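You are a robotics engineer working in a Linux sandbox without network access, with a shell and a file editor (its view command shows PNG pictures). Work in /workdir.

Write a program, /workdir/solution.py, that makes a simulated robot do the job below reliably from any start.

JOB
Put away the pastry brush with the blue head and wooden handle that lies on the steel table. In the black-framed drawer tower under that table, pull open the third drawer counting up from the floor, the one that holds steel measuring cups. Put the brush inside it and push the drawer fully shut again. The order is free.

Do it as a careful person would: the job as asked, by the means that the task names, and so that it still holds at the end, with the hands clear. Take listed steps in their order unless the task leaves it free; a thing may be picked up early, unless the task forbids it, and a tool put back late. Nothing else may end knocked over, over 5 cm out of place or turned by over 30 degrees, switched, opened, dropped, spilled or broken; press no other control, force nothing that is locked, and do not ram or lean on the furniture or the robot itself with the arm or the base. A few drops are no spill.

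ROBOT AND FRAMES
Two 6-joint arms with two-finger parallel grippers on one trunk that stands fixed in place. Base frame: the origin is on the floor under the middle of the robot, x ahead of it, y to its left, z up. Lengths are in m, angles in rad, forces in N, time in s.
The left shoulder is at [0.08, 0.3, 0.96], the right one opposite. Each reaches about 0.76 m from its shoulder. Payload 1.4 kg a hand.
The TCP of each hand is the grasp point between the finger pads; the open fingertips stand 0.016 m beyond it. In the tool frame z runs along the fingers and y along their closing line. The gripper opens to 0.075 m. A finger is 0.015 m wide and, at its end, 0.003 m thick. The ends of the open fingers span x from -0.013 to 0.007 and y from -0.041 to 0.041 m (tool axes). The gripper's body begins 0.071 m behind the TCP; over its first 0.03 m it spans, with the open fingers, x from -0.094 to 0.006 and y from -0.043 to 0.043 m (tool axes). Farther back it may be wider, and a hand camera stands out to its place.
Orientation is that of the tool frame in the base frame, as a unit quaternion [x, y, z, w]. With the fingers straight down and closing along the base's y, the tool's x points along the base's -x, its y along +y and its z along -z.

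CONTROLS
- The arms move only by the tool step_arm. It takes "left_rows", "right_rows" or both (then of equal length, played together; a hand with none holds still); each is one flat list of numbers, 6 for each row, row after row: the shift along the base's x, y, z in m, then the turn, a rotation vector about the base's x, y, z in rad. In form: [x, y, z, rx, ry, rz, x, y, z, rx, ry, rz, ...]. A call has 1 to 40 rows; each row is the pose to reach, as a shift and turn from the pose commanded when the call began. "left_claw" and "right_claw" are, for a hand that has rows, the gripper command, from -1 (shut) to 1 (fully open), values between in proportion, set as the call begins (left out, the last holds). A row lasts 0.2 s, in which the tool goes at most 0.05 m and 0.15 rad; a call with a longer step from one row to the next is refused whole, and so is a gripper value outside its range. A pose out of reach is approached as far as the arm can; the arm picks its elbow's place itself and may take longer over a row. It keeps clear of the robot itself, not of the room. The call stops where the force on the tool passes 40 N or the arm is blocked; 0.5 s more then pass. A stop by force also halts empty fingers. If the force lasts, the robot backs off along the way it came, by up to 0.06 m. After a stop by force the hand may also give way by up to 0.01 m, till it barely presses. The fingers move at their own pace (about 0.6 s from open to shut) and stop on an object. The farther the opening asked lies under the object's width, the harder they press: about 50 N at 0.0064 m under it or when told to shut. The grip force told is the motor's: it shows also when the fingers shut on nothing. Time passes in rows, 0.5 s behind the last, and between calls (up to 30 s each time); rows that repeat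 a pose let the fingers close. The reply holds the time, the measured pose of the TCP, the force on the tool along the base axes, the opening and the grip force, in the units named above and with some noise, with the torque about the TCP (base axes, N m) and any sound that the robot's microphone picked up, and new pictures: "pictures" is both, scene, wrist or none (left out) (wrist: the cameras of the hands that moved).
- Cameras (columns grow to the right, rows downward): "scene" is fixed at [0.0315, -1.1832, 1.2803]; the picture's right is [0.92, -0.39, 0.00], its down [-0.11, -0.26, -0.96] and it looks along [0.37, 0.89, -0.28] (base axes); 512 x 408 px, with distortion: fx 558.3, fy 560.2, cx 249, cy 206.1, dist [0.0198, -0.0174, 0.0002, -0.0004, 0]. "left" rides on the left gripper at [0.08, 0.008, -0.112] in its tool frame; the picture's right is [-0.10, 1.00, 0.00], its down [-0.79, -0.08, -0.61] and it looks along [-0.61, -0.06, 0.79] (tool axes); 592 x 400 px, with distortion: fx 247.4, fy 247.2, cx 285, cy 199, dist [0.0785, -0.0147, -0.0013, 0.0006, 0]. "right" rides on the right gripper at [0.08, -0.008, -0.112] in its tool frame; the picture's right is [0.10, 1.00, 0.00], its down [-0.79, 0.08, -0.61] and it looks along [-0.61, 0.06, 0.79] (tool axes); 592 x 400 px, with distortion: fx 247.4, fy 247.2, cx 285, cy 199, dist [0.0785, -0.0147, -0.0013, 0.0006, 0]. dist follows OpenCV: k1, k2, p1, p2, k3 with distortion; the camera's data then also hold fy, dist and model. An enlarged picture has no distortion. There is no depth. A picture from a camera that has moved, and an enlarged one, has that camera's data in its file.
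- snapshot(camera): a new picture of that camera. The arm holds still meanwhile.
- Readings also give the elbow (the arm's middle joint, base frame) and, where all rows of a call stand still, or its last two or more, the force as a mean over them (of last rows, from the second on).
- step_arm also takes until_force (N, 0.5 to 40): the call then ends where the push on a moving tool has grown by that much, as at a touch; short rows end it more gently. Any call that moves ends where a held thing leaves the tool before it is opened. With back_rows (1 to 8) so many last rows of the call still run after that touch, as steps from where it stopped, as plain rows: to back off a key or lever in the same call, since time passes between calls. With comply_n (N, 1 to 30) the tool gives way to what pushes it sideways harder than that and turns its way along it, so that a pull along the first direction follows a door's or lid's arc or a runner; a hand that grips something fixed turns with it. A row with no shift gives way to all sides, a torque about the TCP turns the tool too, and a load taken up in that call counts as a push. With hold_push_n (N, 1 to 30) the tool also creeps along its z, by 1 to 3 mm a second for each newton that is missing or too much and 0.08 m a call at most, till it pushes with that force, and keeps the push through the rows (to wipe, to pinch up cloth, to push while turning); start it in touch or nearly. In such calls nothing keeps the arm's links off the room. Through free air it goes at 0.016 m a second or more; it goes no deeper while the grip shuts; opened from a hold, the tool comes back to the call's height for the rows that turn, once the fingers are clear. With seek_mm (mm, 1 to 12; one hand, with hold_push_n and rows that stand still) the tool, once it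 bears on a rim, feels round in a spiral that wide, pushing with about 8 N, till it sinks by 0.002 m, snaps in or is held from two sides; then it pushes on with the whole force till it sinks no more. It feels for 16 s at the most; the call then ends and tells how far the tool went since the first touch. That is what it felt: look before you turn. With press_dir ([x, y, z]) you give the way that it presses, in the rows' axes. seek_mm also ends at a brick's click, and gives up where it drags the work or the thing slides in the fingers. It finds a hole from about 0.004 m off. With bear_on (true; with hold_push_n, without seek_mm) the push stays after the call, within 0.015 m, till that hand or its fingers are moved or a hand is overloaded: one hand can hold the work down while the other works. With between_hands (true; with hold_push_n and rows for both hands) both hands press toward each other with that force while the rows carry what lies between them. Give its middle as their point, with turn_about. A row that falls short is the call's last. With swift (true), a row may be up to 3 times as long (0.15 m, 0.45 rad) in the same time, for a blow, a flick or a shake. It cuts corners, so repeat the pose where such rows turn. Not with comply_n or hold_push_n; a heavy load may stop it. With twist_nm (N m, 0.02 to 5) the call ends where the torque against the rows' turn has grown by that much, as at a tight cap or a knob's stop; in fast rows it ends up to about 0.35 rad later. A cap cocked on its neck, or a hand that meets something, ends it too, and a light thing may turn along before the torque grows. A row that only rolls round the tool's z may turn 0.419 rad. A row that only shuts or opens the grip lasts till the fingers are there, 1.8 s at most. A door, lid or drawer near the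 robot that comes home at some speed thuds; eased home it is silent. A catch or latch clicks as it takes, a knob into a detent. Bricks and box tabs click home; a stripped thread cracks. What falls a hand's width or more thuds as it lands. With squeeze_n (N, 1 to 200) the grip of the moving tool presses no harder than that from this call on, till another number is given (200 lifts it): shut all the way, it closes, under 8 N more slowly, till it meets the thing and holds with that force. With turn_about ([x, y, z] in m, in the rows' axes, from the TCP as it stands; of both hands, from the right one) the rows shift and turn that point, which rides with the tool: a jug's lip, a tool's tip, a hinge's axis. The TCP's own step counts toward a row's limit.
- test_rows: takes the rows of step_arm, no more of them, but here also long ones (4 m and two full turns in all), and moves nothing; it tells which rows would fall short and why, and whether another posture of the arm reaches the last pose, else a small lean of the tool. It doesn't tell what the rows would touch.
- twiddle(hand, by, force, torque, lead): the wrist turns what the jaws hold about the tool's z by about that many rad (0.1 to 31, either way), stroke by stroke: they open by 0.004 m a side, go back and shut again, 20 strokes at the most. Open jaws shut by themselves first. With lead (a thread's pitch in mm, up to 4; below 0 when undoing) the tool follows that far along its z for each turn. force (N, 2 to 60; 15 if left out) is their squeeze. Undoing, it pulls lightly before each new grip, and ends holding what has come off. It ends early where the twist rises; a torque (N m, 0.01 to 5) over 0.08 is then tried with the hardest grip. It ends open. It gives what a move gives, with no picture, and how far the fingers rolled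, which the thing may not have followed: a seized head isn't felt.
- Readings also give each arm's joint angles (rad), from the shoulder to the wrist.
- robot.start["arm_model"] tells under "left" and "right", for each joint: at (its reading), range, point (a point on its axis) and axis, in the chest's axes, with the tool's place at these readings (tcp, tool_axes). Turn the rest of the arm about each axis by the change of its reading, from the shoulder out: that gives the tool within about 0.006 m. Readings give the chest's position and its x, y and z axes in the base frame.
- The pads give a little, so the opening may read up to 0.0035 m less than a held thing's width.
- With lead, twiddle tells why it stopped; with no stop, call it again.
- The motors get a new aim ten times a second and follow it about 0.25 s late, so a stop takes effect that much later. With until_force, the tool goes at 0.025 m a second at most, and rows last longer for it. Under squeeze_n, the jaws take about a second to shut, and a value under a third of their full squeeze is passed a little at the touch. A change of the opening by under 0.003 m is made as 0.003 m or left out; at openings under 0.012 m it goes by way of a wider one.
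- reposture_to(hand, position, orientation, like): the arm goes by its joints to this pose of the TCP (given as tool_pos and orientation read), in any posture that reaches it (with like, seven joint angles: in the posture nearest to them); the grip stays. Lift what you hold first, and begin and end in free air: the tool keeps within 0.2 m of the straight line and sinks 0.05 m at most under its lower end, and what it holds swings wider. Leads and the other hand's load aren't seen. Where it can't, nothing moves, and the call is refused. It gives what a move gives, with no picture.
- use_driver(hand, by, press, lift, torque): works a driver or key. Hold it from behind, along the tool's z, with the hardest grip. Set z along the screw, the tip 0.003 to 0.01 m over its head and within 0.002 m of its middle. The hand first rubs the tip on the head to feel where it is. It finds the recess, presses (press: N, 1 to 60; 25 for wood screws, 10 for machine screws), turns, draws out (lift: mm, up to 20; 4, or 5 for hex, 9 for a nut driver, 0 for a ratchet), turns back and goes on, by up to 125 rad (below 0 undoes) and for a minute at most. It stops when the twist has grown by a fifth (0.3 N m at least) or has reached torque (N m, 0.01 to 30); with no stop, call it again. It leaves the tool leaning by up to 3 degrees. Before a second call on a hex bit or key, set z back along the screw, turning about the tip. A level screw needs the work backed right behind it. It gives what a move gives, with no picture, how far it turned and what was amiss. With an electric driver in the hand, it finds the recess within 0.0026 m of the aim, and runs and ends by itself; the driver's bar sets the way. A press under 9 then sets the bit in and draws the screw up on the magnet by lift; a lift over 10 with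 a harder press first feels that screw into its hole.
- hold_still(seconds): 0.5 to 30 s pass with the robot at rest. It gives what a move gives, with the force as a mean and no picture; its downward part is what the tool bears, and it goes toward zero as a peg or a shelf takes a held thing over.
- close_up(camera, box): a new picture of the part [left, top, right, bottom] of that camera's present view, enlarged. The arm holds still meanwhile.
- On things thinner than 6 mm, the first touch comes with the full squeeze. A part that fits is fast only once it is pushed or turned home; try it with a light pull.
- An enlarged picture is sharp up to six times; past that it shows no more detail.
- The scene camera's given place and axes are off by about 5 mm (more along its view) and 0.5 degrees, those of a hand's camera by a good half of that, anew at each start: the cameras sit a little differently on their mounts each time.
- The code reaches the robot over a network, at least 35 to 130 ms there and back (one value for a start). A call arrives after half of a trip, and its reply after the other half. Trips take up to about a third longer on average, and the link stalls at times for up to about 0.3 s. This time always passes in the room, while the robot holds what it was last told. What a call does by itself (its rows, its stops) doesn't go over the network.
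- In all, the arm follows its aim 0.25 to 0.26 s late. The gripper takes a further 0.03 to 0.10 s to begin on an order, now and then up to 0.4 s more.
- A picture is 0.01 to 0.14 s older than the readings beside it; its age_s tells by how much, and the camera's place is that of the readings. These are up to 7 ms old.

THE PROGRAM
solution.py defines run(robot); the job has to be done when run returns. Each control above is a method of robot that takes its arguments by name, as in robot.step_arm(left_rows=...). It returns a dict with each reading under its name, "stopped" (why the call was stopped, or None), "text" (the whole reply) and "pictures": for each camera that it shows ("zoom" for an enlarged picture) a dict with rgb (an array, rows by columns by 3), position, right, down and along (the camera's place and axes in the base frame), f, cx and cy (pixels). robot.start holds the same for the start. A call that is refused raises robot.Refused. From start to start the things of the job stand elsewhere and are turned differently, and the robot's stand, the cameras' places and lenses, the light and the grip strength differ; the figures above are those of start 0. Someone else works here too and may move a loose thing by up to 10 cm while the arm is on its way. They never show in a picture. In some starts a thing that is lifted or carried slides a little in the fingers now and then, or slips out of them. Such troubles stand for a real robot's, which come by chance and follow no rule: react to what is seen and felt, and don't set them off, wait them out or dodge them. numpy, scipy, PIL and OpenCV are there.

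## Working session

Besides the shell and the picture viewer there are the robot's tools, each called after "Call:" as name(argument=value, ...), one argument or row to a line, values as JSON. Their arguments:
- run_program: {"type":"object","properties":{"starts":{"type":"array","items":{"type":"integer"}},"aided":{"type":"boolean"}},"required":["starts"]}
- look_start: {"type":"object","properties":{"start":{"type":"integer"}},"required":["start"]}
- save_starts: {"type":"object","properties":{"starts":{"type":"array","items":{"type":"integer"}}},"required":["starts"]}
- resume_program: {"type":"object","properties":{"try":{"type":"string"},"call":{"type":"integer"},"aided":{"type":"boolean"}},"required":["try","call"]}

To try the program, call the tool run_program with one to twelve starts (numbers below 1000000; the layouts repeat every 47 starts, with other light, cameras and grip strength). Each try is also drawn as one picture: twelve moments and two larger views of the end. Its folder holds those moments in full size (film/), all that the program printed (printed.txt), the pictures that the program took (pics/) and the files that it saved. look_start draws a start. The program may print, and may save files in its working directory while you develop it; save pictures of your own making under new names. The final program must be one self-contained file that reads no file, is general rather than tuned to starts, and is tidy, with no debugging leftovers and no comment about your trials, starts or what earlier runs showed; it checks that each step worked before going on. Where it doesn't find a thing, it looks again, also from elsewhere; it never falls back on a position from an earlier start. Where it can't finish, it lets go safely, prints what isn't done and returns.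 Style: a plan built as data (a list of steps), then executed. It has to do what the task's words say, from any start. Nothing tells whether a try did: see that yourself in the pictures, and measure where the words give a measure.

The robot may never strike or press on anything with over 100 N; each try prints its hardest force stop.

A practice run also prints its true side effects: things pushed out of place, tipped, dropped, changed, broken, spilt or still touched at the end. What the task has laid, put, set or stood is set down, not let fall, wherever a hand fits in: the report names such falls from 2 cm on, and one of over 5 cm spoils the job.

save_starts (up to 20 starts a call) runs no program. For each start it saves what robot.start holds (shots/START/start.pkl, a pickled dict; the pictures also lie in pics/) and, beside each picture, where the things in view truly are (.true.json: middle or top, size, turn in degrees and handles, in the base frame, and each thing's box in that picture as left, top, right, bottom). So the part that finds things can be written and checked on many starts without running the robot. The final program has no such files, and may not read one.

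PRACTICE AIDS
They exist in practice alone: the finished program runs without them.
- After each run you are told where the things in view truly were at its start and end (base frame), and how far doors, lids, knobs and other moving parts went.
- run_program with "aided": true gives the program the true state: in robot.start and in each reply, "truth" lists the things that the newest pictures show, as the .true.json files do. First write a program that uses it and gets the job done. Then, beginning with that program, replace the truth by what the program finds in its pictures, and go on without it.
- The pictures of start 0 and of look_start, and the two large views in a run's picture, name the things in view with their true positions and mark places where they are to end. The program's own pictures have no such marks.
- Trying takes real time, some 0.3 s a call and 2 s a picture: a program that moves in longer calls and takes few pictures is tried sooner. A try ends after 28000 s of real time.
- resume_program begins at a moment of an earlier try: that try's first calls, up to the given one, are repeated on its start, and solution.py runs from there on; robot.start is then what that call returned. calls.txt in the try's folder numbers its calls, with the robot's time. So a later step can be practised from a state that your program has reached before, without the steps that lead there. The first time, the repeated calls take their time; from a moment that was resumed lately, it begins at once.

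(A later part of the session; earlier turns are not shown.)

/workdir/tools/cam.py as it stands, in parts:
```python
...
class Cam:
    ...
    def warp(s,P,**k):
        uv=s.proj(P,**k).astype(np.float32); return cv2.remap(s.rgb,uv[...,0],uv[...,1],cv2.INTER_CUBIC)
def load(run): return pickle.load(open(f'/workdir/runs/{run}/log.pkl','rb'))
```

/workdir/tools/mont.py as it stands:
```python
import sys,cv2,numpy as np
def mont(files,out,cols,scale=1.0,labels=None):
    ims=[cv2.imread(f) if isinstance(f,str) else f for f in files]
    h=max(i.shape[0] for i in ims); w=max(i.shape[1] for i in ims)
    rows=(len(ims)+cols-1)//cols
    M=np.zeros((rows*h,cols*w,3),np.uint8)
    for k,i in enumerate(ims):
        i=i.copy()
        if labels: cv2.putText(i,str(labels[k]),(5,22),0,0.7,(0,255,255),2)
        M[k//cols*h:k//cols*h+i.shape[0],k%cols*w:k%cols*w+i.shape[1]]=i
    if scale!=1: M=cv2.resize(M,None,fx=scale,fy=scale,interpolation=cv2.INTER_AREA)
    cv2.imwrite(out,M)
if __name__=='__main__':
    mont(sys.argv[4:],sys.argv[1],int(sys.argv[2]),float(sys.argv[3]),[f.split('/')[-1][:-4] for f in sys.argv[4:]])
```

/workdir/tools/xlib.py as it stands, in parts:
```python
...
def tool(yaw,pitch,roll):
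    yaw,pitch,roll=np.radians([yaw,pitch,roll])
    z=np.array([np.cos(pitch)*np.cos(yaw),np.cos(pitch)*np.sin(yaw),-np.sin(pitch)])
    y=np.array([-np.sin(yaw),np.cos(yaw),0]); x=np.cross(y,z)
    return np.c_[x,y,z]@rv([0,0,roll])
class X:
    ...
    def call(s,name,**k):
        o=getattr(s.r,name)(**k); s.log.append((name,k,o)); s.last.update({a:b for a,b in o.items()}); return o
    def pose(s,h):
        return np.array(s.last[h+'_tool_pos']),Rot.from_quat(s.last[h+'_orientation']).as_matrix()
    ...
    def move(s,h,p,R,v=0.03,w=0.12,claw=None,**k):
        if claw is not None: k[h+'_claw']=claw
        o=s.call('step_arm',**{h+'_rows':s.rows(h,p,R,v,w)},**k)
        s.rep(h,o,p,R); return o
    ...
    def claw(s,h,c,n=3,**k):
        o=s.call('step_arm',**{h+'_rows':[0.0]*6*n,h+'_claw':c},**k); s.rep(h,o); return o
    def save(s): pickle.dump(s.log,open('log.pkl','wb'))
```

View /workdir/view/a.png

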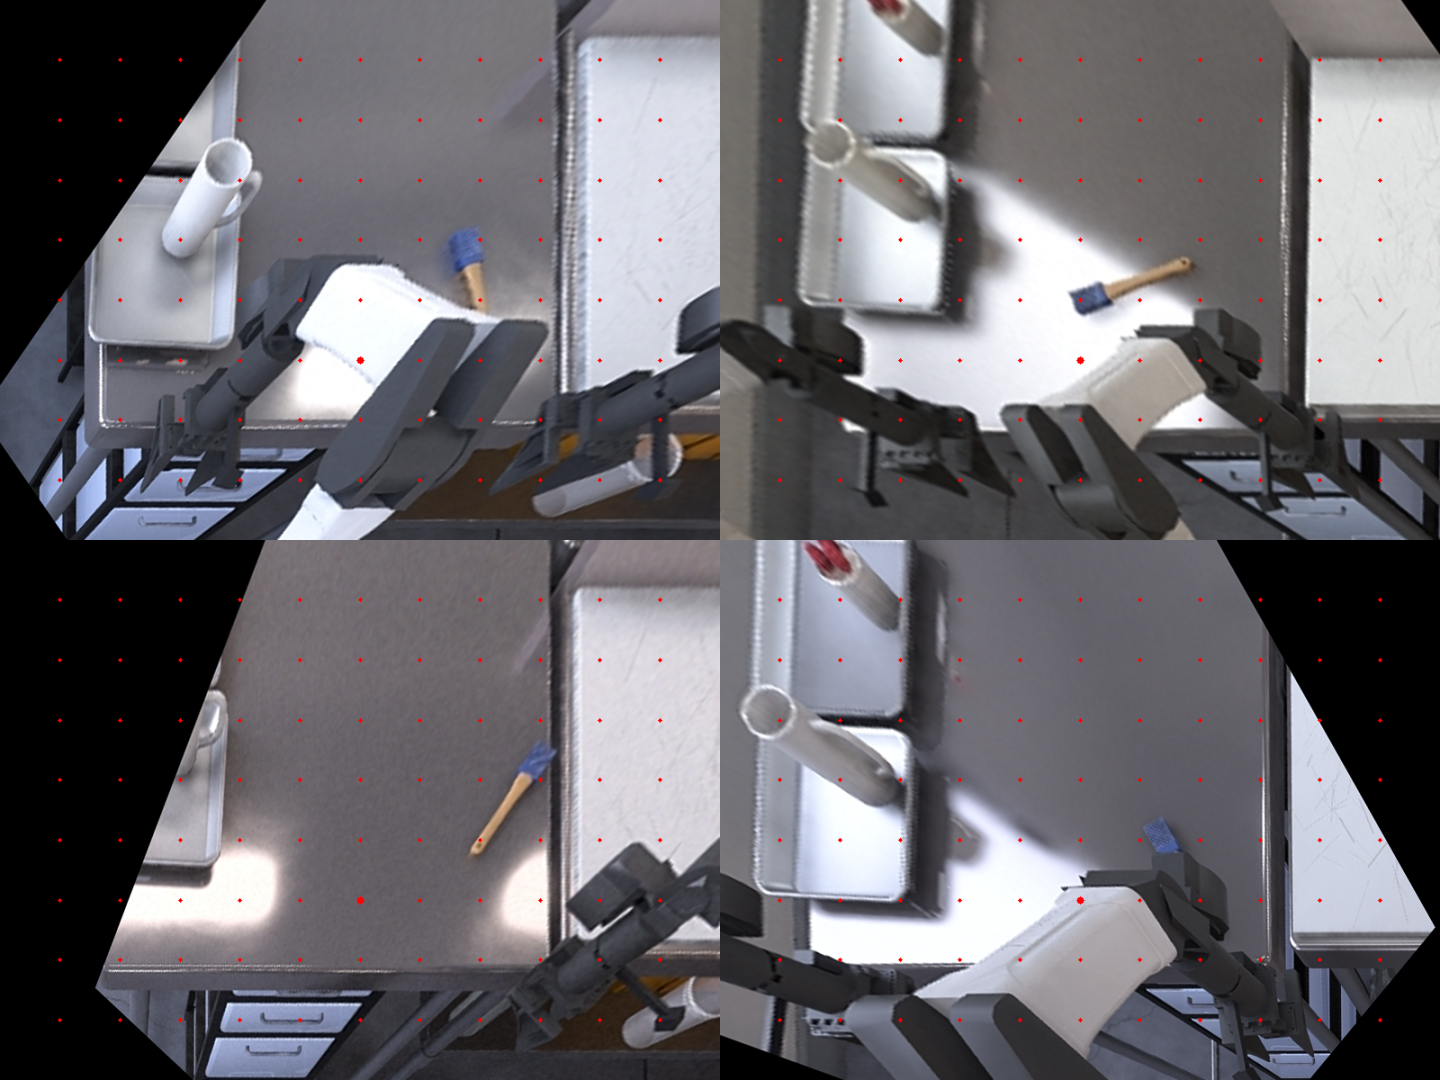

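```bash
cd /workdir; cat > exp3.py <<'E'
def hR(yaw,sig,th,psi):
    B=np.c_[[0,sig,0],[0,0,sig],[1,0,0]].astype(float)
    return Rot.from_euler('ZYZ',[yaw,np.radians(th),np.radians(psi)]).as_matrix()@B
def run(robot):
    x=X(robot)
    try:
        d=[t for t in robot.start['truth'] if t['name']=='third tower drawer'][0]
        H=np.array(d['handles'][0]); n=np.array([1.,0,0]); l=np.array([0,1.,0])
        side=1 if H[1]>0 else -1; h='left' if side>0 else 'right'; o='right' if side>0 else 'left'
        G=H+0.035*side*l
        R=hR(0,side,33,-12*side)
        x.move(h,[0.38,H[1]+0.1*side,0.75],tool(-20*side,60,0),pictures='wrist')
        x.move(h,G-0.12*R[:,2],R,claw=-0.1,pictures='wrist')
        x.move(h,G-0.04*R[:,2],R,pictures='wrist')
        x.move(h,G-0.004*R[:,2],R,v=0.008,pictures='wrist')
        x.claw(h,-1,5,pictures='wrist')
        for k in (1,2,3):
            R=hR(0,side,33+5*k,-12*side)
            x.move(h,G-0.004*R[:,2]-0.088*k*n,R,v=0.012,pictures='both')
            print([t['now'] for t in x.last['truth'] if t['name']=='third tower drawer'])
        x.claw(h,-0.1,4)
        p,R=x.pose(h)
        x.move(h,p-0.035*R[:,2],R,v=0.012)
        x.move(h,[H[0]-0.29,H[1]+0.08*side,0.72],tool(-30*side,80,0),claw=1,pictures='wrist')
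        x.move(h,[H[0]-0.22,H[1]+0.02*side,0.70],tool(-20*side,100,0),pictures='both')
        for t in x.last['truth']:
            if 'cup' in t['name'] or 'third' in t['name']: print(t)
    finally: x.save()
E
cat tools/xlib.py exp3.py > solution.py
```

```text
(no output)
```

Call:
run_program(
  starts=[0,3,9],
  aided=true,
)

```text
start 0: the program ran to its end; ended at 23 s after 12 calls; force stops 1, the hardest at 40 N; side effects: none; picture: runs/005_start0/film.png
truly, at the start (base frame, m): third tower drawer middle [0.8, 0.086, 0.541], slid to 0.0 (shut 0.0, open 0.27); pastry brush middle [0.577, -0.137, 0.906], turned 14.0 degrees; small tray middle [0.681, 0.435, 0.912], turned -93.0 degrees; mug middle [0.741, 0.376, 0.948], turned -90.0 degrees; glass jar middle [0.65, -0.38, 0.58], turned -90.0 degrees
truly, at the end (base frame, m): third tower drawer middle [0.58, 0.086, 0.541], slid to 0.2203 (shut 0.0, open 0.27); pastry brush middle [0.577, -0.137, 0.906], turned 14.0 degrees; inside of the third tower drawer top [0.584, 0.086, 0.518], turned -90.0 degrees; measuring cup middle [0.549, 0.146, 0.544], turned 8.0 degrees; measuring cup middle [0.569, 0.016, 0.544], turned 10.0 degrees; glass jar middle [0.65, -0.38, 0.58], turned -90.0 degrees; pastry brush middle [0.77, 0.146, 0.656], turned 4.0 degrees; fourth tower drawer middle [0.8, 0.086, 0.66], slid to 0.0 (shut 0.0, open 0.27); pastry brush middle [0.78, 0.036, 0.656], turned 6.0 degrees
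truly, parts that move: third tower drawer slides from 0 (shut) to 270 (open) mm: 0 at the start, 0 to 222.3 on the way, 220.3 at the end; top tower drawer slides from 0 (shut) to 270 (open) mm: 0 at the start, 0 to 0 on the way, 0 at the end; fourth tower drawer slides from 0 (shut) to 270 (open) mm: 0 at the start, 0 to 0 on the way, 0 at the end; second tower drawer slides from 0 (shut) to 270 (open) mm: 0 at the start, 0 to 0 on the way, 0 at the end
q [0.461, 1.456, 0.0, 1.689, -1.019, 1.752, -1.326] None
4 left t8.2 pos [0.5926 0.1211 0.597 ] err [-3.1186 -0.7316  4.8691] [-0.2 -0.4 -0.2] F [-1.0, 0.0, 0.0] w 0.0338 0.0 q [0.449, 1.545, 0.0, 1.497, -0.909, 1.738, -1.33] stopped in row 5 (left hand): the force on the tool passed its limit at 40 N (the readings are from after the stop); the commanded pose is now the measured one
5 left t10.0 pos [0.5921 0.1213 0.5959] err None None F [-0.8, 0.0, 0.6] w 0.0099 49.8 q [0.449, 1.546, 0.0, 1.497, -0.908, 1.738, -1.316] None
6 left t12.3 pos [0.5154 0.1187 0.5958] err [ 7.4832 -3.1316  3.3912] [-1.9 -1.8 -0.5] F [4.0, -0.6, -0.6] w 0.0096 49.3 q [0.529, 1.45, 0.0, 1.834, -1.091, 1.768, -1.241] None
[0.0754]
7 left t14.6 pos [0.4231 0.1186 0.5956] err [ 2.9615 -3.2316  2.9316] [-0.9 -0.5  0.7] F [3.5, 0.9, -0.4] w 0.0099 49.9 q [0.675, 1.368, 0.0, 2.129, -1.171, 1.866, -1.094] None
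[0.1654]
8 left t16.4 pos [0.3643 0.1189 0.5956] err [31.918  -2.9316  2.6924] [-0.7 -2.4  0.9] F [3.3, -0.1, -0.3] w 0.0096 49.8 q [0.801, 1.351, 0.0, 2.281, -1.225, 1.93, -0.974] None
[0.2223]
9 left t18.1 pos [0.3548 0.1249 0.5905] err None None F [-0.1, 0.6, -1.6] w 0.0338 0.6 q [0.81, 1.351, 0.0, 2.293, -1.185, 1.929, -0.986] None
10 left t18.9 pos [0.3548 0.1249 0.5905] err [ 23.171   -6.4724 -25.4207] [0. 0. 0.] F [0.1, 0.6, -1.8] w 0.0338 0.3 q [0.81, 1.351, 0.0, 2.293, -1.185, 1.929, -0.986] None
11 left t20.3 pos [0.3509 0.1266 0.587 ] err [  41.9  -39.4 -133. ] [ 22.3 -37.3 -59.4] F [-0.8, -0.3, -0.7] w 0.0749 0.0 q [0.813, 1.351, 0.0, 2.292, -1.161, 1.925, -0.986] None
12 left t23.4 pos [0.3614 0.1118 0.6827] err [-17.6   5.8 -17.3] [  2.4  -8.5 -18. ] F [0.9, -0.9, 0.3] w 0.0749 0.1 q [0.614, 0.997, 0.0, 1.637, 0.569, 1.681, -0.037] stopped in row 13 (left hand): the arm was blocked; the commanded pose is now the measured one
{'name': 'third tower drawer', 'centre': [0.58, 0.086, 0.541], 'handles': [[0.379, 0.086, 0.59]], 'moves': 'slides', 'axis': [-1.0, 0.0, 0.0], 'now': 0.2203, 'shut_open': [0.0, 0.27]}
{'name': 'inside of the third tower drawer', 'top': [0.584, 0.086, 0.518], 'size': [0.28, 0.34], 'yaw': -90.0}
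{'name': 'measuring cup', 'centre': [0.549, 0.146, 0.544], 'size': [0.165, 0.078, 0.052], 'yaw': 8.0, 'tilt': 0, 'foot_top_z': [0.518, 0.571], 'handles': [[0.598, 0.153, 0.568]]}
{'name': 'measuring cup', 'centre': [0.569, 0.016, 0.544], 'size': [0.165, 0.078, 0.052], 'yaw': 10.0, 'tilt': 0, 'foot_top_z': [0.518, 0.571], 'handles': [[0.617, 0.024, 0.568]]}

start 3: the program ran to its end; ended at 23 s after 12 calls; force stops 1, the hardest at 40 N; side effects: none; picture: runs/005_start3/film.png
truly, at the start (base frame, m): third tower drawer middle [0.8, -0.114, 0.541], slid to 0.0 (shut 0.0, open 0.27); pastry brush middle [0.761, -0.156, 0.906], turned 149.0 degrees; small tray middle [0.829, 0.235, 0.912], turned -93.0 degrees
truly, at the end (base frame, m): third tower drawer middle [0.581, -0.114, 0.541], slid to 0.2194 (shut 0.0, open 0.27); pastry brush middle [0.761, -0.156, 0.906], turned 149.0 degrees; inside of the third tower drawer top [0.585, -0.114, 0.518], turned -90.0 degrees; measuring cup middle [0.551, -0.054, 0.544], turned 8.0 degrees; measuring cup middle [0.571, -0.184, 0.544], turned 10.0 degrees; pastry brush middle [0.77, -0.054, 0.656], turned 4.0 degrees; pastry brush middle [0.78, -0.164, 0.656], turned 6.0 degrees; fourth tower drawer middle [0.8, -0.114, 0.66], slid to 0.0 (shut 0.0, open 0.27); small tray middle [0.829, 0.235, 0.912], turned -93.0 degrees; top tower drawer middle [0.8, -0.114, 0.755], slid to 0.0 (shut 0.0, open 0.27)
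truly, parts that move: third tower drawer slides from 0 (shut) to 270 (open) mm: 0 at the start, 0 to 221.4 on the way, 219.4 at the end; top tower drawer slides from 0 (shut) to 270 (open) mm: 0 at the start, 0 to 0 on the way, 0 at the end; fourth tower drawer slides from 0 (shut) to 270 (open) mm: 0 at the start, 0 to 0 on the way, 0 at the end; second tower drawer slides from 0 (shut) to 270 (open) mm: 0 at the start, 0 to 0 on the way, 0 at the end
 t7.9 pos [ 0.5937 -0.1513  0.5952] err [-2.0186 -1.4684  3.0691] [-0.  -0.4  0.3] F [-0.4, 0.1, -0.3] w 0.0333 0.0 q [0.382, 1.538, 0.0, 1.553, -0.962, 1.682, -1.37] stopped in row 5 (right hand): the force on the tool passed its limit at 40 N (the readings are from after the stop); the commanded pose is now the measured one
5 right t9.7 pos [ 0.5926 -0.1513  0.5942] err None None F [-1.3, 0.2, 0.5] w 0.0099 51.0 q [0.382, 1.539, 0.0, 1.553, -0.96, 1.681, -1.36] None
6 right t11.9 pos [ 0.5148 -0.1488  0.5948] err [6.8832 1.0316 2.3912] [ 1.4 -1.7  0.5] F [3.1, -1.5, -2.4] w 0.0099 51.2 q [0.457, 1.452, 0.0, 1.89, -1.155, 1.712, -1.292] None
[0.0768]
7 right t14.1 pos [ 0.4218 -0.1497  0.5945] err [1.6615 0.1316 1.8316] [ 0.1 -0.3 -0.9] F [3.0, -1.3, -0.5] w 0.0097 50.9 q [0.597, 1.384, 0.0, 2.19, -1.251, 1.817, -1.155] None
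[0.1667]
8 right t15.9 pos [ 0.3664 -0.15    0.595 ] err [34.018  -0.1684  2.0924] [-0.3 -2.3 -1. ] F [3.5, -1.1, 0.0] w 0.0097 50.7 q [0.712, 1.379, 0.0, 2.337, -1.318, 1.88, -1.049] None
[0.2214]
9 right t17.6 pos [ 0.3608 -0.1513  0.5915] err None None F [0.7, -0.9, -0.5] w 0.0336 0.0 q [0.719, 1.379, 0.0, 2.344, -1.299, 1.874, -1.049] None
10 right t18.4 pos [ 0.3608 -0.1513  0.5915] err [ 23.4262   6.5684 -25.1609] [0. 0. 0.] F [0.5, -0.5, -0.1] w 0.0336 0.1 q [0.719, 1.379, 0.0, 2.344, -1.299, 1.874, -1.049] None
11 right t19.7 pos [ 0.3505 -0.1555  0.5864] err [  41.5   38.5 -133.6] [-21.3 -36.9  58.5] F [-0.3, -1.6, -3.8] w 0.075 0.0 q [0.723, 1.375, 0.0, 2.358, -1.265, 1.861, -1.037] None
12 right t22.6 pos [ 0.362  -0.1382  0.6847] err [-17.   -4.2 -15.3] [-3.3 -8.5 17.4] F [2.6, 1.8, -1.1] w 0.075 0.1 q [0.564, 0.96, 0.0, 1.712, 0.532, 1.698, -0.077] stopped in row 12 (right hand): the arm was blocked (forearm on something outside); the commanded pose is now the measured one
{'name': 'third tower drawer', 'centre': [0.581, -0.114, 0.541], 'handles': [[0.38, -0.114, 0.59]], 'moves': 'slides', 'axis': [-1.0, 0.0, 0.0], 'now': 0.2194, 'shut_open': [0.0, 0.27]}
{'name': 'inside of the third tower drawer', 'top': [0.585, -0.114, 0.518], 'size': [0.28, 0.34], 'yaw': -90.0}
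{'name': 'measuring cup', 'centre': [0.551, -0.054, 0.544], 'size': [0.165, 0.078, 0.052], 'yaw': 8.0, 'tilt': 0, 'foot_top_z': [0.518, 0.571], 'handles': [[0.599, -0.047, 0.568]]}
{'name': 'measuring cup', 'centre': [0.571, -0.184, 0.544], 'size': [0.165, 0.078, 0.052], 'yaw': 10.0, 'tilt': 0, 'foot_top_z': [0.518, 0.571], 'handles': [[0.618, -0.176, 0.568]]}

start 9: the program ran to its end; ended at 23 s after 12 calls; force stops 1, the hardest at 40 N; side effects: none; picture: runs/005_start9/film.png
truly, at the start (base frame, m): third tower drawer middle [0.85, 0.036, 0.541], slid to 0.0 (shut 0.0, open 0.27); pastry brush middle [0.65, -0.108, 0.906], turned -125.0 degrees; small tray middle [0.734, 0.385, 0.912], turned -93.0 degrees; mug middle [0.794, 0.326, 0.948], turned -90.0 degrees
truly, at the end (base frame, m): third tower drawer middle [0.59, 0.036, 0.541], slid to 0.2608 (shut 0.0, open 0.27); pastry brush middle [0.65, -0.108, 0.906], turned -125.0 degrees; inside of the third tower drawer top [0.593, 0.036, 0.518], turned -90.0 degrees; measuring cup middle [0.56, 0.096, 0.544], turned 8.0 degrees; measuring cup middle [0.58, -0.034, 0.544], turned 10.0 degrees
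truly, parts that move: third tower drawer slides from 0 (shut) to 270 (open) mm: 0 at the start, 0 to 260.8 on the way, 260.8 at the end; fourth tower drawer slides from 0 (shut) to 270 (open) mm: 0 at the start, 0 to 0 on the way, 0 at the end; top tower drawer slides from 0 (shut) to 270 (open) mm: 0 at the start, 0 to 0 on the way, 0 at the end; second tower drawer slides from 0 (shut) to 270 (open) mm: 0 at the start, 0 to 0 on the way, 0 at the end
.3 pos [0.6177 0.0782 0.6157] err [ 1.5137 -1.1165  4.3905] [-0.4 -0.5 -0.1] F [-6.4, 3.7, 6.7] w 0.0339 0.0 q [0.508, 1.548, 0.0, 1.312, -0.726, 1.787, -1.297] None
4 left t7.9 pos [0.645  0.0706 0.591 ] err [-0.7186 -1.2316 -1.1309] [0.4 0.1 0.3] F [-10.6, 4.2, 9.3] w 0.0339 0.1 q [0.496, 1.717, 0.0, 0.984, -0.55, 1.787, -1.304] None
5 left t9.7 pos [0.6464 0.0708 0.592 ] err None None F [-7.3, 2.5, 6.2] w 0.0096 59.4 q [0.496, 1.719, 0.0, 0.983, -0.562, 1.784, -1.306] None
6 left t11.9 pos [0.565  0.0679 0.5925] err [ 7.0832 -3.9316  0.0912] [-1.3 -1.6 -1. ] F [5.8, -2.1, -0.3] w 0.0096 60.2 q [0.571, 1.522, 0.0, 1.485, -0.808, 1.798, -1.229] None
[0.0798]
7 left t14.1 pos [0.472  0.0678 0.5926] err [ 1.8615 -4.0316 -0.0684] [-0.8  0.1 -0.2] F [3.3, -3.5, -0.2] w 0.0096 60.1 q [0.695, 1.379, 0.0, 1.841, -0.881, 1.864, -1.089] None
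[0.1716]
8 left t16.3 pos [0.3852 0.0695 0.5924] err [ 2.818  -2.3316 -0.5076] [-0.6 -0.2 -0. ] F [2.7, -1.1, -0.7] w 0.0096 60.2 q [0.848, 1.307, 0.0, 2.096, -0.953, 1.929, -0.932] None
[0.2559]
9 left t17.9 pos [0.3771 0.078  0.5867] err None None F [1.3, 0.2, -2.0] w 0.0336 0.1 q [0.85, 1.307, 0.0, 2.105, -0.909, 1.93, -0.929] None
10 left t19.0 pos [0.349  0.0911 0.6074] err [-5.9456  6.5641 -5.5958] [1.4 1.3 0.1] F [2.5, 1.1, -6.1] w 0.0336 0.0 q [0.894, 1.211, 0.0, 2.251, -0.913, 1.957, -0.888] None
11 left t21.8 pos [0.3564 0.1165 0.7184] err [-2.6  0.5 -1.6] [1.4 0.2 0.1] F [0.4, -0.2, -3.8] w 0.0746 0.0 q [0.562, 0.723, 0.0, 1.974, 0.286, 1.595, 0.037] None
12 left t23.2 pos [0.364  0.0859 0.7506] err [-65.   29.9  50.6] [ 4.2  5.6 -4.2] F [8.2, -7.4, -3.0] w 0.0746 0.1 q [0.586, 1.105, 0.0, 1.161, 1.169, 1.555, 0.164] stopped in row 4 (left hand): the force on the tool passed its limit at 40 N (the readings are from after the stop); the commanded pose is now the measured one
{'name': 'third tower drawer', 'centre': [0.59, 0.036, 0.541], 'handles': [[0.388, 0.036, 0.59]], 'moves': 'slides', 'axis': [-1.0, 0.0, 0.0], 'now': 0.2608, 'shut_open': [0.0, 0.27]}
{'name': 'inside of the third tower drawer', 'top': [0.593, 0.036, 0.518], 'size': [0.28, 0.34], 'yaw': -90.0}
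{'name': 'measuring cup', 'centre': [0.56, 0.096, 0.544], 'size': [0.165, 0.078, 0.052], 'yaw': 8.0, 'tilt': 0, 'foot_top_z': [0.518, 0.571], 'handles': [[0.608, 0.103, 0.568]]}
{'name': 'measuring cup', 'centre': [0.58, -0.034, 0.544], 'size': [0.165, 0.078, 0.052], 'yaw': 10.0, 'tilt': 0, 'foot_top_z': [0.518, 0.571], 'handles': [[0.628, -0.026, 0.568]]}
```

```bash
cd /workdir; python3 - <<'E'
import sys; sys.path.insert(0,'tools')
from cam import *
for r in ('005_start0','005_start3','005_start9'):
    L=load(r)
    for i,(n,k,o) in enumerate(L):
        ex=[(a,b) for a,b in o.items() if not any(a.endswith(s) for s in ('tool_pos','orientation','ft_force','moment','_width','grip_force','angles','elbow','z of')) and a not in('text','t','truth','pictures','chest position','chest axes','arm_model','scene','left','right') and b]
        if ex: print(r,i,ex)
E
cd runs/005_start9; ls pics | tr '\n' ' '; cd pics;  python3 ../../../tools/mont.py ../../../view/a.png 3 1 002_left.png 004_left.png 005_left.png 008_left.png 009_left.png 010_left.png
```

```text
005_start0 4 [('stopped', 'stopped in row 5 (left hand): the force on the tool passed its limit at 40 N (the readings are from after the stop); the commanded pose is now the measured one'), ('stops so far', '1, the hardest at 40 N'), ('stopped in row 5 (left hand)', 'the force on the tool passed its limit at 40 N (the readings are from after the stop); the commanded pose is now the measured one')]
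005_start0 5 [('left_mean force', [-0.78, -0.02, 1.15]), ('right_mean force', [-0.2, -0.03, -0.31]), ('stops so far', '1, the hardest at 40 N')]
005_start0 6 [('stops so far', '1, the hardest at 40 N')]
005_start0 7 [('stops so far', '1, the hardest at 40 N')]
005_start0 8 [('left hand out of reach, approached as far as the arm can', "row 6 (row 6: the arm would meet the robot's body; short by 0.006 m and 0.0 rad)"), ('stops so far', '1, the hardest at 40 N')]
005_start0 9 [('left_mean force', [0.87, 0.78, -1.69]), ('right_mean force', [-0.29, -0.15, -0.14]), ('stops so far', '1, the hardest at 40 N')]
005_start0 10 [('left hand out of reach, approached as far as the arm can', "row 1 (row 1: the arm would meet the robot's body; short by 0.012 m and 0.0 rad)"), ('stops so far', '1, the hardest at 40 N')]
005_start0 11 [('left hand out of reach, approached as far as the arm can', "row 1 (row 1: the arm would meet the robot's body; short by 0.013 m and 0.122 rad)"), ('stops so far', '1, the hardest at 40 N')]
005_start0 12 [('stopped', 'stopped in row 13 (left hand): the arm was blocked; the commanded pose is now the measured one'), ('stops so far', '2, the hardest at 40 N'), ('stopped in row 13 (left hand)', 'the arm was blocked; the commanded pose is now the measured one')]
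005_start3 4 [('stopped', 'stopped in row 5 (right hand): the force on the tool passed its limit at 40 N (the readings are from after the stop); the commanded pose is now the measured one'), ('stops so far', '1, the hardest at 40 N'), ('stopped in row 5 (right hand)', 'the force on the tool passed its limit at 40 N (the readings are from after the stop); the commanded pose is now the measured one')]
005_start3 5 [('left_mean force', [-0.09, -0.08, -0.04]), ('right_mean force', [0.04, 0.24, 0.86]), ('stops so far', '1, the hardest at 40 N')]
005_start3 6 [('stops so far', '1, the hardest at 40 N')]
005_start3 7 [('stops so far', '1, the hardest at 40 N')]
005_start3 8 [('right hand out of reach, approached as far as the arm can', "row 6 (row 6: the arm would meet the robot's body; short by 0.01 m and 0.017 rad)"), ('stops so far', '1, the hardest at 40 N')]
005_start3 9 [('left_mean force', [-0.15, 0.28, -0.01]), ('right_mean force', [1.21, -0.71, -1.35]), ('stops so far', '1, the hardest at 40 N')]
005_start3 10 [('right hand out of reach, approached as far as the arm can', "row 1 (row 1: the arm would meet the robot's body; short by 0.012 m and 0.0 rad)"), ('stops so far', '1, the hardest at 40 N')]
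005_start3 11 [('right hand out of reach, approached as far as the arm can', "row 1 (row 1: the arm would meet the robot's body; short by 0.011 m and 0.087 rad)"), ('stops so far', '1, the hardest at 40 N')]
005_start3 12 [('stopped', 'stopped in row 12 (right hand): the arm was blocked (forearm on something outside); the commanded pose is now the measured one'), ('stops so far', '2, the hardest at 40 N'), ('stopped in row 12 (right hand)', 'the arm was blocked (forearm on something outside); the commanded pose is now the measured one')]
005_start9 5 [('left_mean force', [-7.24, 2.52, 6.17]), ('right_mean force', [0.12, 0.08, -0.02])]
005_start9 9 [('left_mean force', [1.68, -0.04, -2.66]), ('right_mean force', [0.03, 0.19, -0.21])]
005_start9 12 [('stopped', 'stopped in row 4 (left hand): the force on the tool passed its limit at 40 N (the readings are from after the stop); the commanded pose is now the measured one'), ('hardest press of base, trunk or arm so far', '31 N'), ('stops so far', '1, the hardest at 40 N'), ('stopped in row 4 (left hand)', 'the force on the tool passed its limit at 40 N (the readings are from after the stop); the commanded pose is now the measured one')]
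000_left.json 000_left.png 000_right.json 000_right.png 000_scene.json 000_scene.png 001_left.json 001_left.png 002_left.json 002_left.png 004_left.json 004_left.png 005_left.json 005_left.png 006_left.json 006_left.png 007_left.json 007_left.png 007_scene.json 007_scene.png 008_left.json 008_left.png 008_scene.json 008_scene.png 009_left.json 009_left.png 009_scene.json 009_scene.png 012_left.json 012_left.png 014_left.json 014_left.png 014_scene.json 014_scene.png [ WARN:0@0.061] global loadsave.cpp:275 findDecoder imread_('010_left.png'): can't open/read file: check file path/integrity
Traceback (most recent call last):
  File "/workdir/runs/005_start9/pics/../../../tools/mont.py", line 14, in <module>
    mont(sys.argv[4:],sys.argv[1],int(sys.argv[2]),float(sys.argv[3]),[f.split('/')[-1][:-4] for f in sys.argv[4:]])
    ~~~~^^^^^^^^^^^^^^^^^^^^^^^^^^^^^^^^^^^^^^^^^^^^^^^^^^^^^^^^^^^^^^^^^^^^^^^^^^^^^^^^^^^^^^^^^^^^^^^^^^^^^^^^^^^^
  File "/workdir/runs/005_start9/pics/../../../tools/mont.py", line 4, in mont
    h=max(i.shape[0] for i in ims); w=max(i.shape[1] for i in ims)
  File "/workdir/runs/005_start9/pics/../../../tools/mont.py", line 4, in <genexpr>
    h=max(i.shape[0] for i in ims); w=max(i.shape[1] for i in ims)
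          ^^^^^^^
AttributeError: 'NoneType' object has no attribute 'shape'
```

View /workdir/view/a.png

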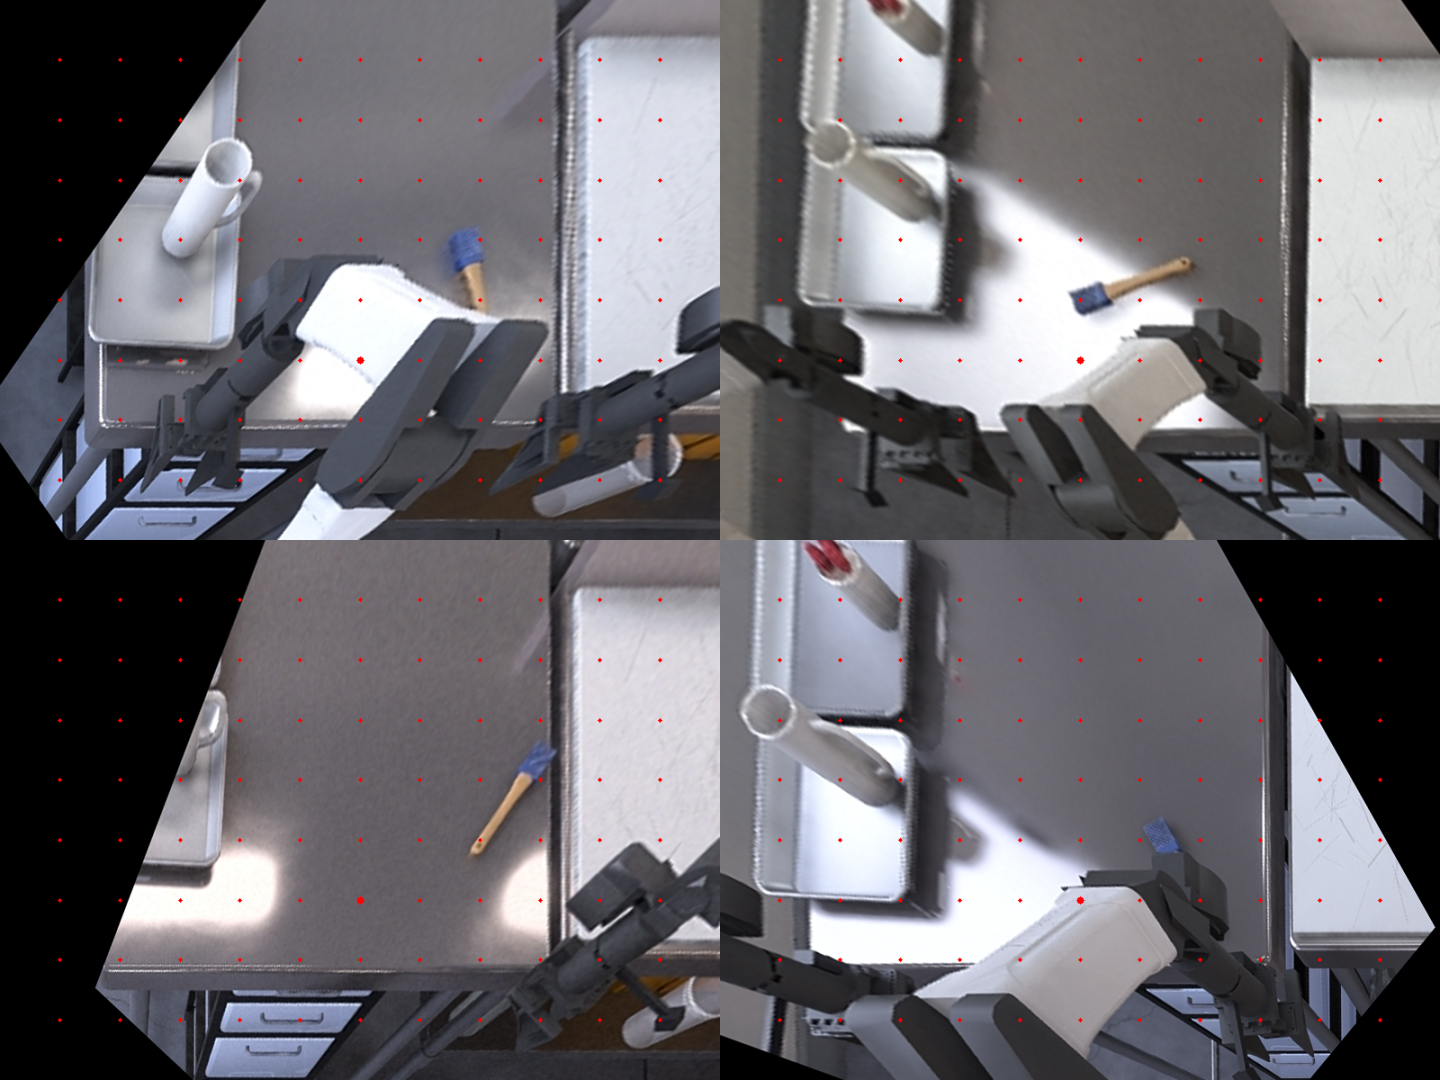

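View /workdir/runs/005_start3/film.png

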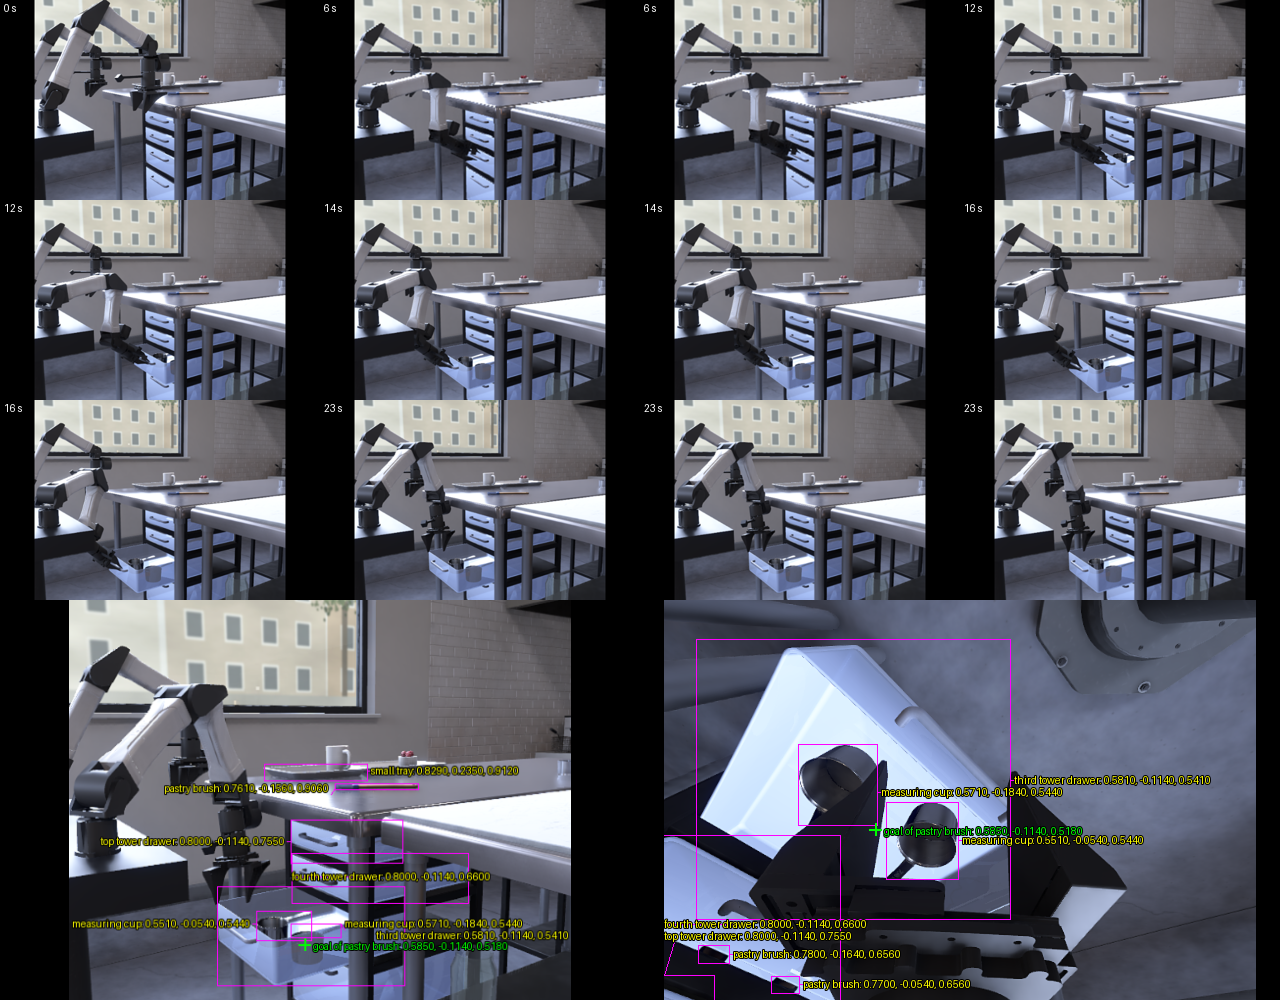

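```bash
cd /workdir; cat > tools/show.py <<'E'
import sys,os; sys.path.insert(0,'/workdir/tools')
from cam import *
from mont import mont
# usage: show.py cols scale run:call[:cam] ...
ims=[];lab=[];C={}
for a in sys.argv[3:]:
    r,i,*c=a.split(':')
    if r not in C: C[r]=load(r)
    P=C[r][int(i)][2].get('pictures',{})
    for k in (c or [k for k in P if k!='scene']):
        if k in P: ims.append(P[k]['rgb'][...,::-1]); lab.append(a+' '+k)
if os.path.exists('/workdir/view/a.png'): os.remove('/workdir/view/a.png')
mont(ims,'/workdir/view/a.png',int(sys.argv[1]),float(sys.argv[2]),lab)
E
python3 tools/show.py 3 1 005_start0:2 005_start0:4 005_start0:5 005_start0:12 005_start9:11 005_start9:12; head -4 runs/005_start0/printed.txt;  head -4 runs/005_start3/printed.txt
```

```text
1 left t1.8 pos [0.3826 0.1857 0.7532] err [ 2.6 -0.3  3.2] [-0.5 -0.3  0.3] F [-2.1, 2.0, 3.9] w 0.0749 0.1 q [0.337, 0.431, 0.0, 2.417, -0.237, 1.562, -0.003] None
2 left t5.1 pos [0.4974 0.145  0.6527] err [-3.1588 -0.9494 -1.2285] [ 0.6 -0.1  0.5] F [-1.1, -0.7, 3.8] w 0.0338 0.1 q [0.515, 1.265, 0.0, 2.103, -1.215, 1.808, -1.295] None
3 left t6.3 pos [0.5682 0.1286 0.6154] err [ 2.0137 -0.7165  4.0905] [-0.1 -1.   0.1] F [-3.8, 0.5, 4.7] w 0.0338 0.0 q [0.461, 1.456, 0.0, 1.689, -1.019, 1.752, -1.326] None
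4 left t8.2 pos [0.5926 0.1211 0.597 ] err [-3.1186 -0.7316  4.8691] [-0.2 -0.4 -0.2] F [-1.0, 0.0, 0.0] w 0.0338 0.0 q [0.449, 1.545, 0.0, 1.497, -0.909, 1.738, -1.33] stopped in row 5 (left hand): the force on the tool passed its limit at 40 N (the readings are from after the stop); the commanded pose is now the measured one
1 right t1.8 pos [ 0.3828 -0.2146  0.754 ] err [ 2.8 -0.6  4. ] [ 0.  -0.4 -0.3] F [1.6, -0.5, 2.7] w 0.075 0.1 q [0.246, 0.408, 0.0, 2.452, -0.248, 1.522, -0.084] None
2 right t4.8 pos [ 0.4984 -0.1724  0.6528] err [-2.1588  1.5494 -1.1285] [-0.4  0.3 -0.6] F [-1.0, 0.5, 4.8] w 0.0333 0.0 q [0.436, 1.264, 0.0, 2.15, -1.265, 1.74, -1.332] None
3 right t6.0 pos [ 0.5673 -0.1557  0.6142] err [1.1137 1.6165 2.8905] [ 0.4 -0.6  0.1] F [-3.2, -1.0, 5.9] w 0.0333 0.0 q [0.396, 1.445, 0.0, 1.745, -1.065, 1.693, -1.358] None
4 right t7.9 pos [ 0.5937 -0.1513  0.5952] err [-2.0186 -1.4684  3.0691] [-0.  -0.4  0.3] F [-0.4, 0.1, -0.3] w 0.0333 0.0 q [0.382, 1.538, 0.0, 1.553, -0.962, 1.682, -1.37] stopped in row 5 (right hand): the force on the tool passed its limit at 40 N (the readings are from after the stop); the commanded pose is now the measured one
```

View /workdir/view/a.png

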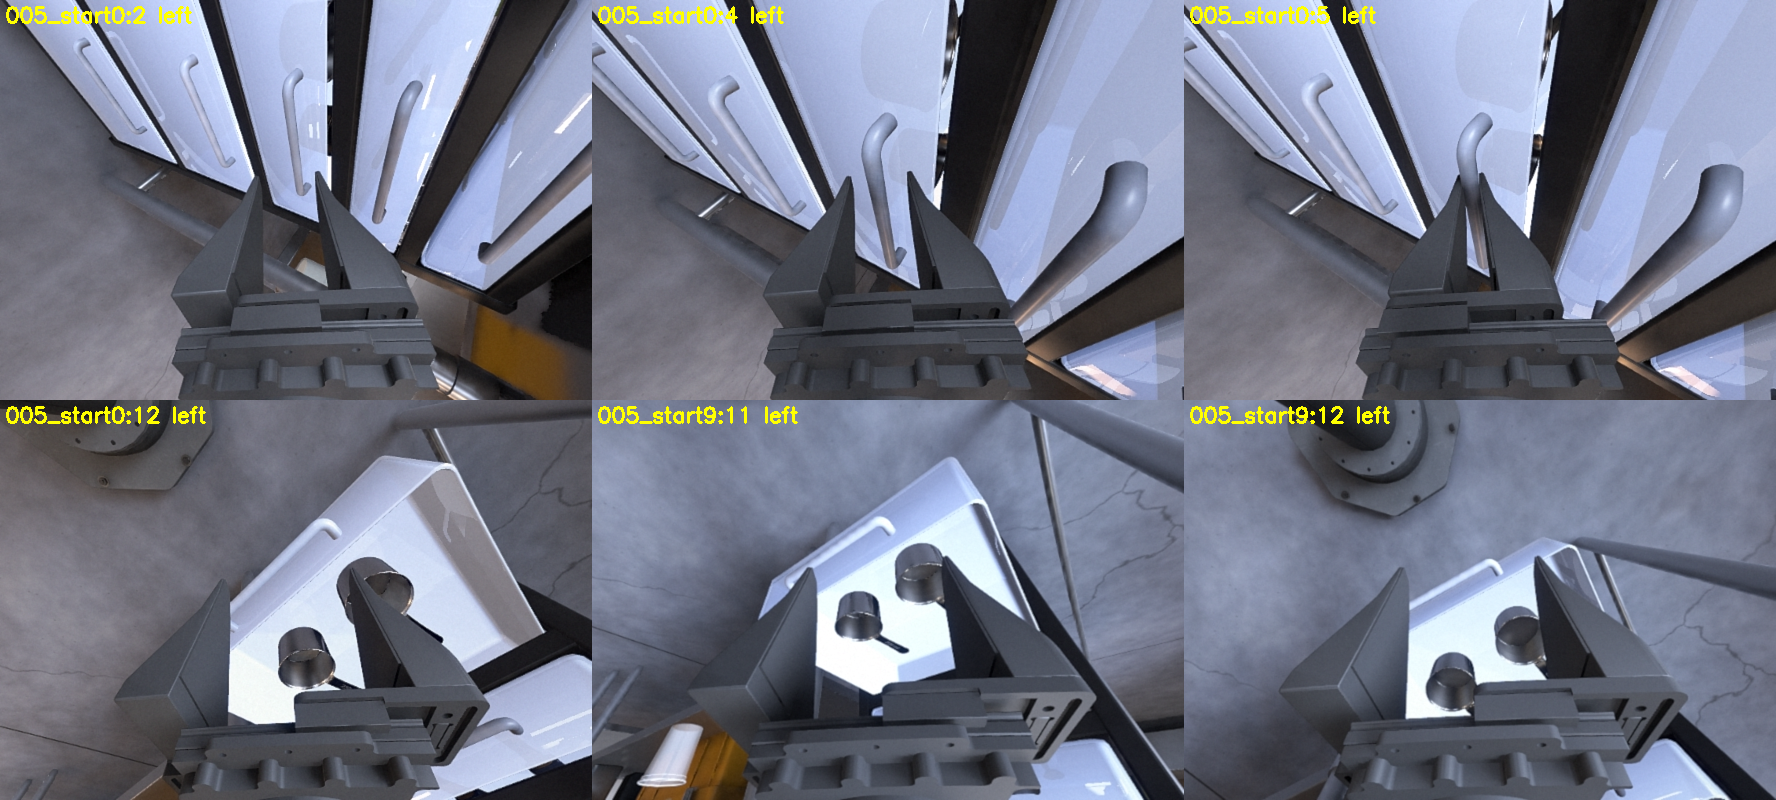

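```bash
cd /workdir; cat > exp4.py <<'E'
def zoom(x,P,half):
    p=x.r.start['pictures']['scene']; d=np.array(P)-p['position']; z=d@p['along']
    u=p['cx']+p['f']*(d@p['right'])/z; v=p['cy']+p['f']*(d@p['down'])/z; s=half*p['f']/z
    x.call('close_up',camera='scene',box=[int(max(0,u-s*1.25)),int(max(0,v-s)),int(min(512,u+s*1.25)),int(min(408,v+s))])
def run(robot):
    x=X(robot)
    try:
        c=robot.start['pictures']['scene']['position']; print(c)
        p=np.array([0.36,-0.3,0.91])
        az=np.degrees(np.arctan2(p[1]-c[1],p[0]-c[0]))
        x.move('right',p,tool(az-90,90,0),claw=-0.45)
        zoom(x,p+[0.03,0,0.07],0.11)
        zoom(x,p+[0,0,0.15],0.2)
        x.move('right',p,tool(az,90,0))
        zoom(x,p+[0,0,0.07],0.11)
        x.claw('right',1)
        zoom(x,p+[0,0,0.07],0.11)
        x.move('right',[0.42,-0.25,0.99],tool(10,70,0))
        x.move('right',[0.58,-0.18,1.0],tool(12,55,0),pictures='wrist')
        x.move('right',[0.68,-0.165,0.99],tool(12,30,-80),pictures='both')
        x.call('close_up',camera='right',box=[150,0,450,200])
    finally: x.save()
E
cat tools/xlib.py exp4.py > solution.py
```

```text
(no output)
```

Call:
run_program(
  starts=[5],
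  aided=true,
)

```text
start 5: the program ran to its end; ended at 14 s after 11 calls; force stops 0; side effects: none; picture: runs/006_start5/film.png
truly, at the start (base frame, m): third tower drawer middle [0.8, 0.036, 0.541], slid to 0.0 (shut 0.0, open 0.27); pastry brush middle [0.693, -0.152, 0.906], turned -180.0 degrees; small tray middle [0.72, 0.385, 0.912], turned -93.0 degrees; glass jar middle [0.65, -0.43, 0.58], turned -90.0 degrees
truly, at the end (base frame, m): third tower drawer middle [0.8, 0.036, 0.541], slid to 0.0 (shut 0.0, open 0.27); pastry brush middle [0.693, -0.152, 0.906], turned -180.0 degrees; small tray middle [0.72, 0.385, 0.912], turned -93.0 degrees; mug middle [0.78, 0.326, 0.948], turned -90.0 degrees; pastry brush middle [0.78, -0.014, 0.656], turned 6.0 degrees; fourth tower drawer middle [0.8, 0.036, 0.66], slid to 0.0 (shut 0.0, open 0.27)
truly, parts that move: third tower drawer slides from 0 (shut) to 270 (open) mm: 0 at the start, 0 to 0 on the way, 0 at the end; top tower drawer slides from 0 (shut) to 270 (open) mm: 0 at the start, 0 to 0 on the way, 0 at the end; fourth tower drawer slides from 0 (shut) to 270 (open) mm: 0 at the start, 0 to 0 on the way, 0 at the end
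[ 0.1213 -0.8748  1.1477]
1 right t1.4 pos [ 0.3637 -0.3007  0.908 ] err [ 3.7 -0.7 -2. ] [-0.1 -0.4  0.4] F [5.0, 0.1, 1.4] w 0.0204 0.1 q [-0.051, 0.304, 0.0, 1.763, 1.068, 1.571, 0.337] None
4 right t4.8 pos [ 0.3568 -0.2999  0.9105] err [-3.2  0.1  0.5] [-0.2  0.5 -1. ] F [4.9, 0.2, 1.5] w 0.0204 0.0 q [0.129, 0.215, 0.0, 1.868, 1.068, 1.573, -1.031] None
6 right t6.5 pos [ 0.3563 -0.2994  0.9105] err None None F [2.3, -0.2, 0.1] w 0.075 0.0 q [0.131, 0.211, 0.0, 1.871, 1.066, 1.574, -1.031] None
8 right t8.9 pos [ 0.4174 -0.2509  0.9848] err [-2.6 -0.9 -5.2] [-0.6  1.2  0.6] F [-3.2, -1.9, -3.6] w 0.075 0.2 q [0.138, 0.202, 0.0, 1.576, 1.037, 1.559, -0.047] None
9 right t10.7 pos [ 0.5814 -0.1819  1.0124] err [ 1.4 -1.9 12.4] [ 0.4 -1.1 -0.4] F [7.1, 1.7, 3.2] w 0.075 0.1 q [0.223, 0.674, 0.0, 0.871, 0.965, 1.58, 0.017] None
10 right t13.9 pos [ 0.6808 -0.1609  0.9929] err [0.8 4.1 2.9] [-0.  -0.7 -0. ] F [0.9, -0.2, 2.9] w 0.075 0.1 q [0.312, 0.677, 0.0, 1.328, 0.079, 1.663, -1.347] None
```

```bash
cd /workdir; python3 - <<'E'
import sys; sys.path.insert(0,'tools')
from cam import *
from mont import mont
L=load('006_start5'); ims=[]
for i,j,pl in((2,1,'x'),(3,1,'X'),(5,4,'y'),(7,6,'y')):
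    c=Cam(L[i][2]['pictures']['zoom']); o=L[j][2]; p=np.array(o['right_tool_pos']); R=Rot.from_quat(o['right_orientation']).as_matrix()
    s=0.0004 if pl!='X' else 0.0008
    a0,z0=(-0.15,-0.18) if pl!='X' else (-0.25,-0.44)
    Z,A=np.meshgrid(z0+s*np.arange(560),a0+s*np.arange(760),indexing='ij')
    P=p+Z[...,None]*R[:,2]+A[...,None]*R[:,0 if pl in'xX' else 1]
    im=(255*(c.warp(P)[...,::-1]/255.)**0.6).astype(np.uint8).copy()
    st=0.02 if pl!='X' else 0.04
    for a in np.arange(-0.4,0.4,st):
        cv2.putText(im,'%d'%round(a*1000),(int((a-a0)/s)-10,555),0,0.4,(0,0,255)); cv2.putText(im,'%d'%round(a*1000),(0,int((a-z0)/s)),0,0.4,(0,0,255))
        for z in np.arange(-0.4,0.1,st): cv2.circle(im,(int((a-a0)/s),int((z-z0)/s)),1,(0,0,255),-1)
    ims.append(im)
mont(ims,'view/b.png',2)
E
python3 tools/show.py 2 1 006_start5:9 006_start5:10 006_start5:11 006_start5:10:scene
```

```text
(no output)
```

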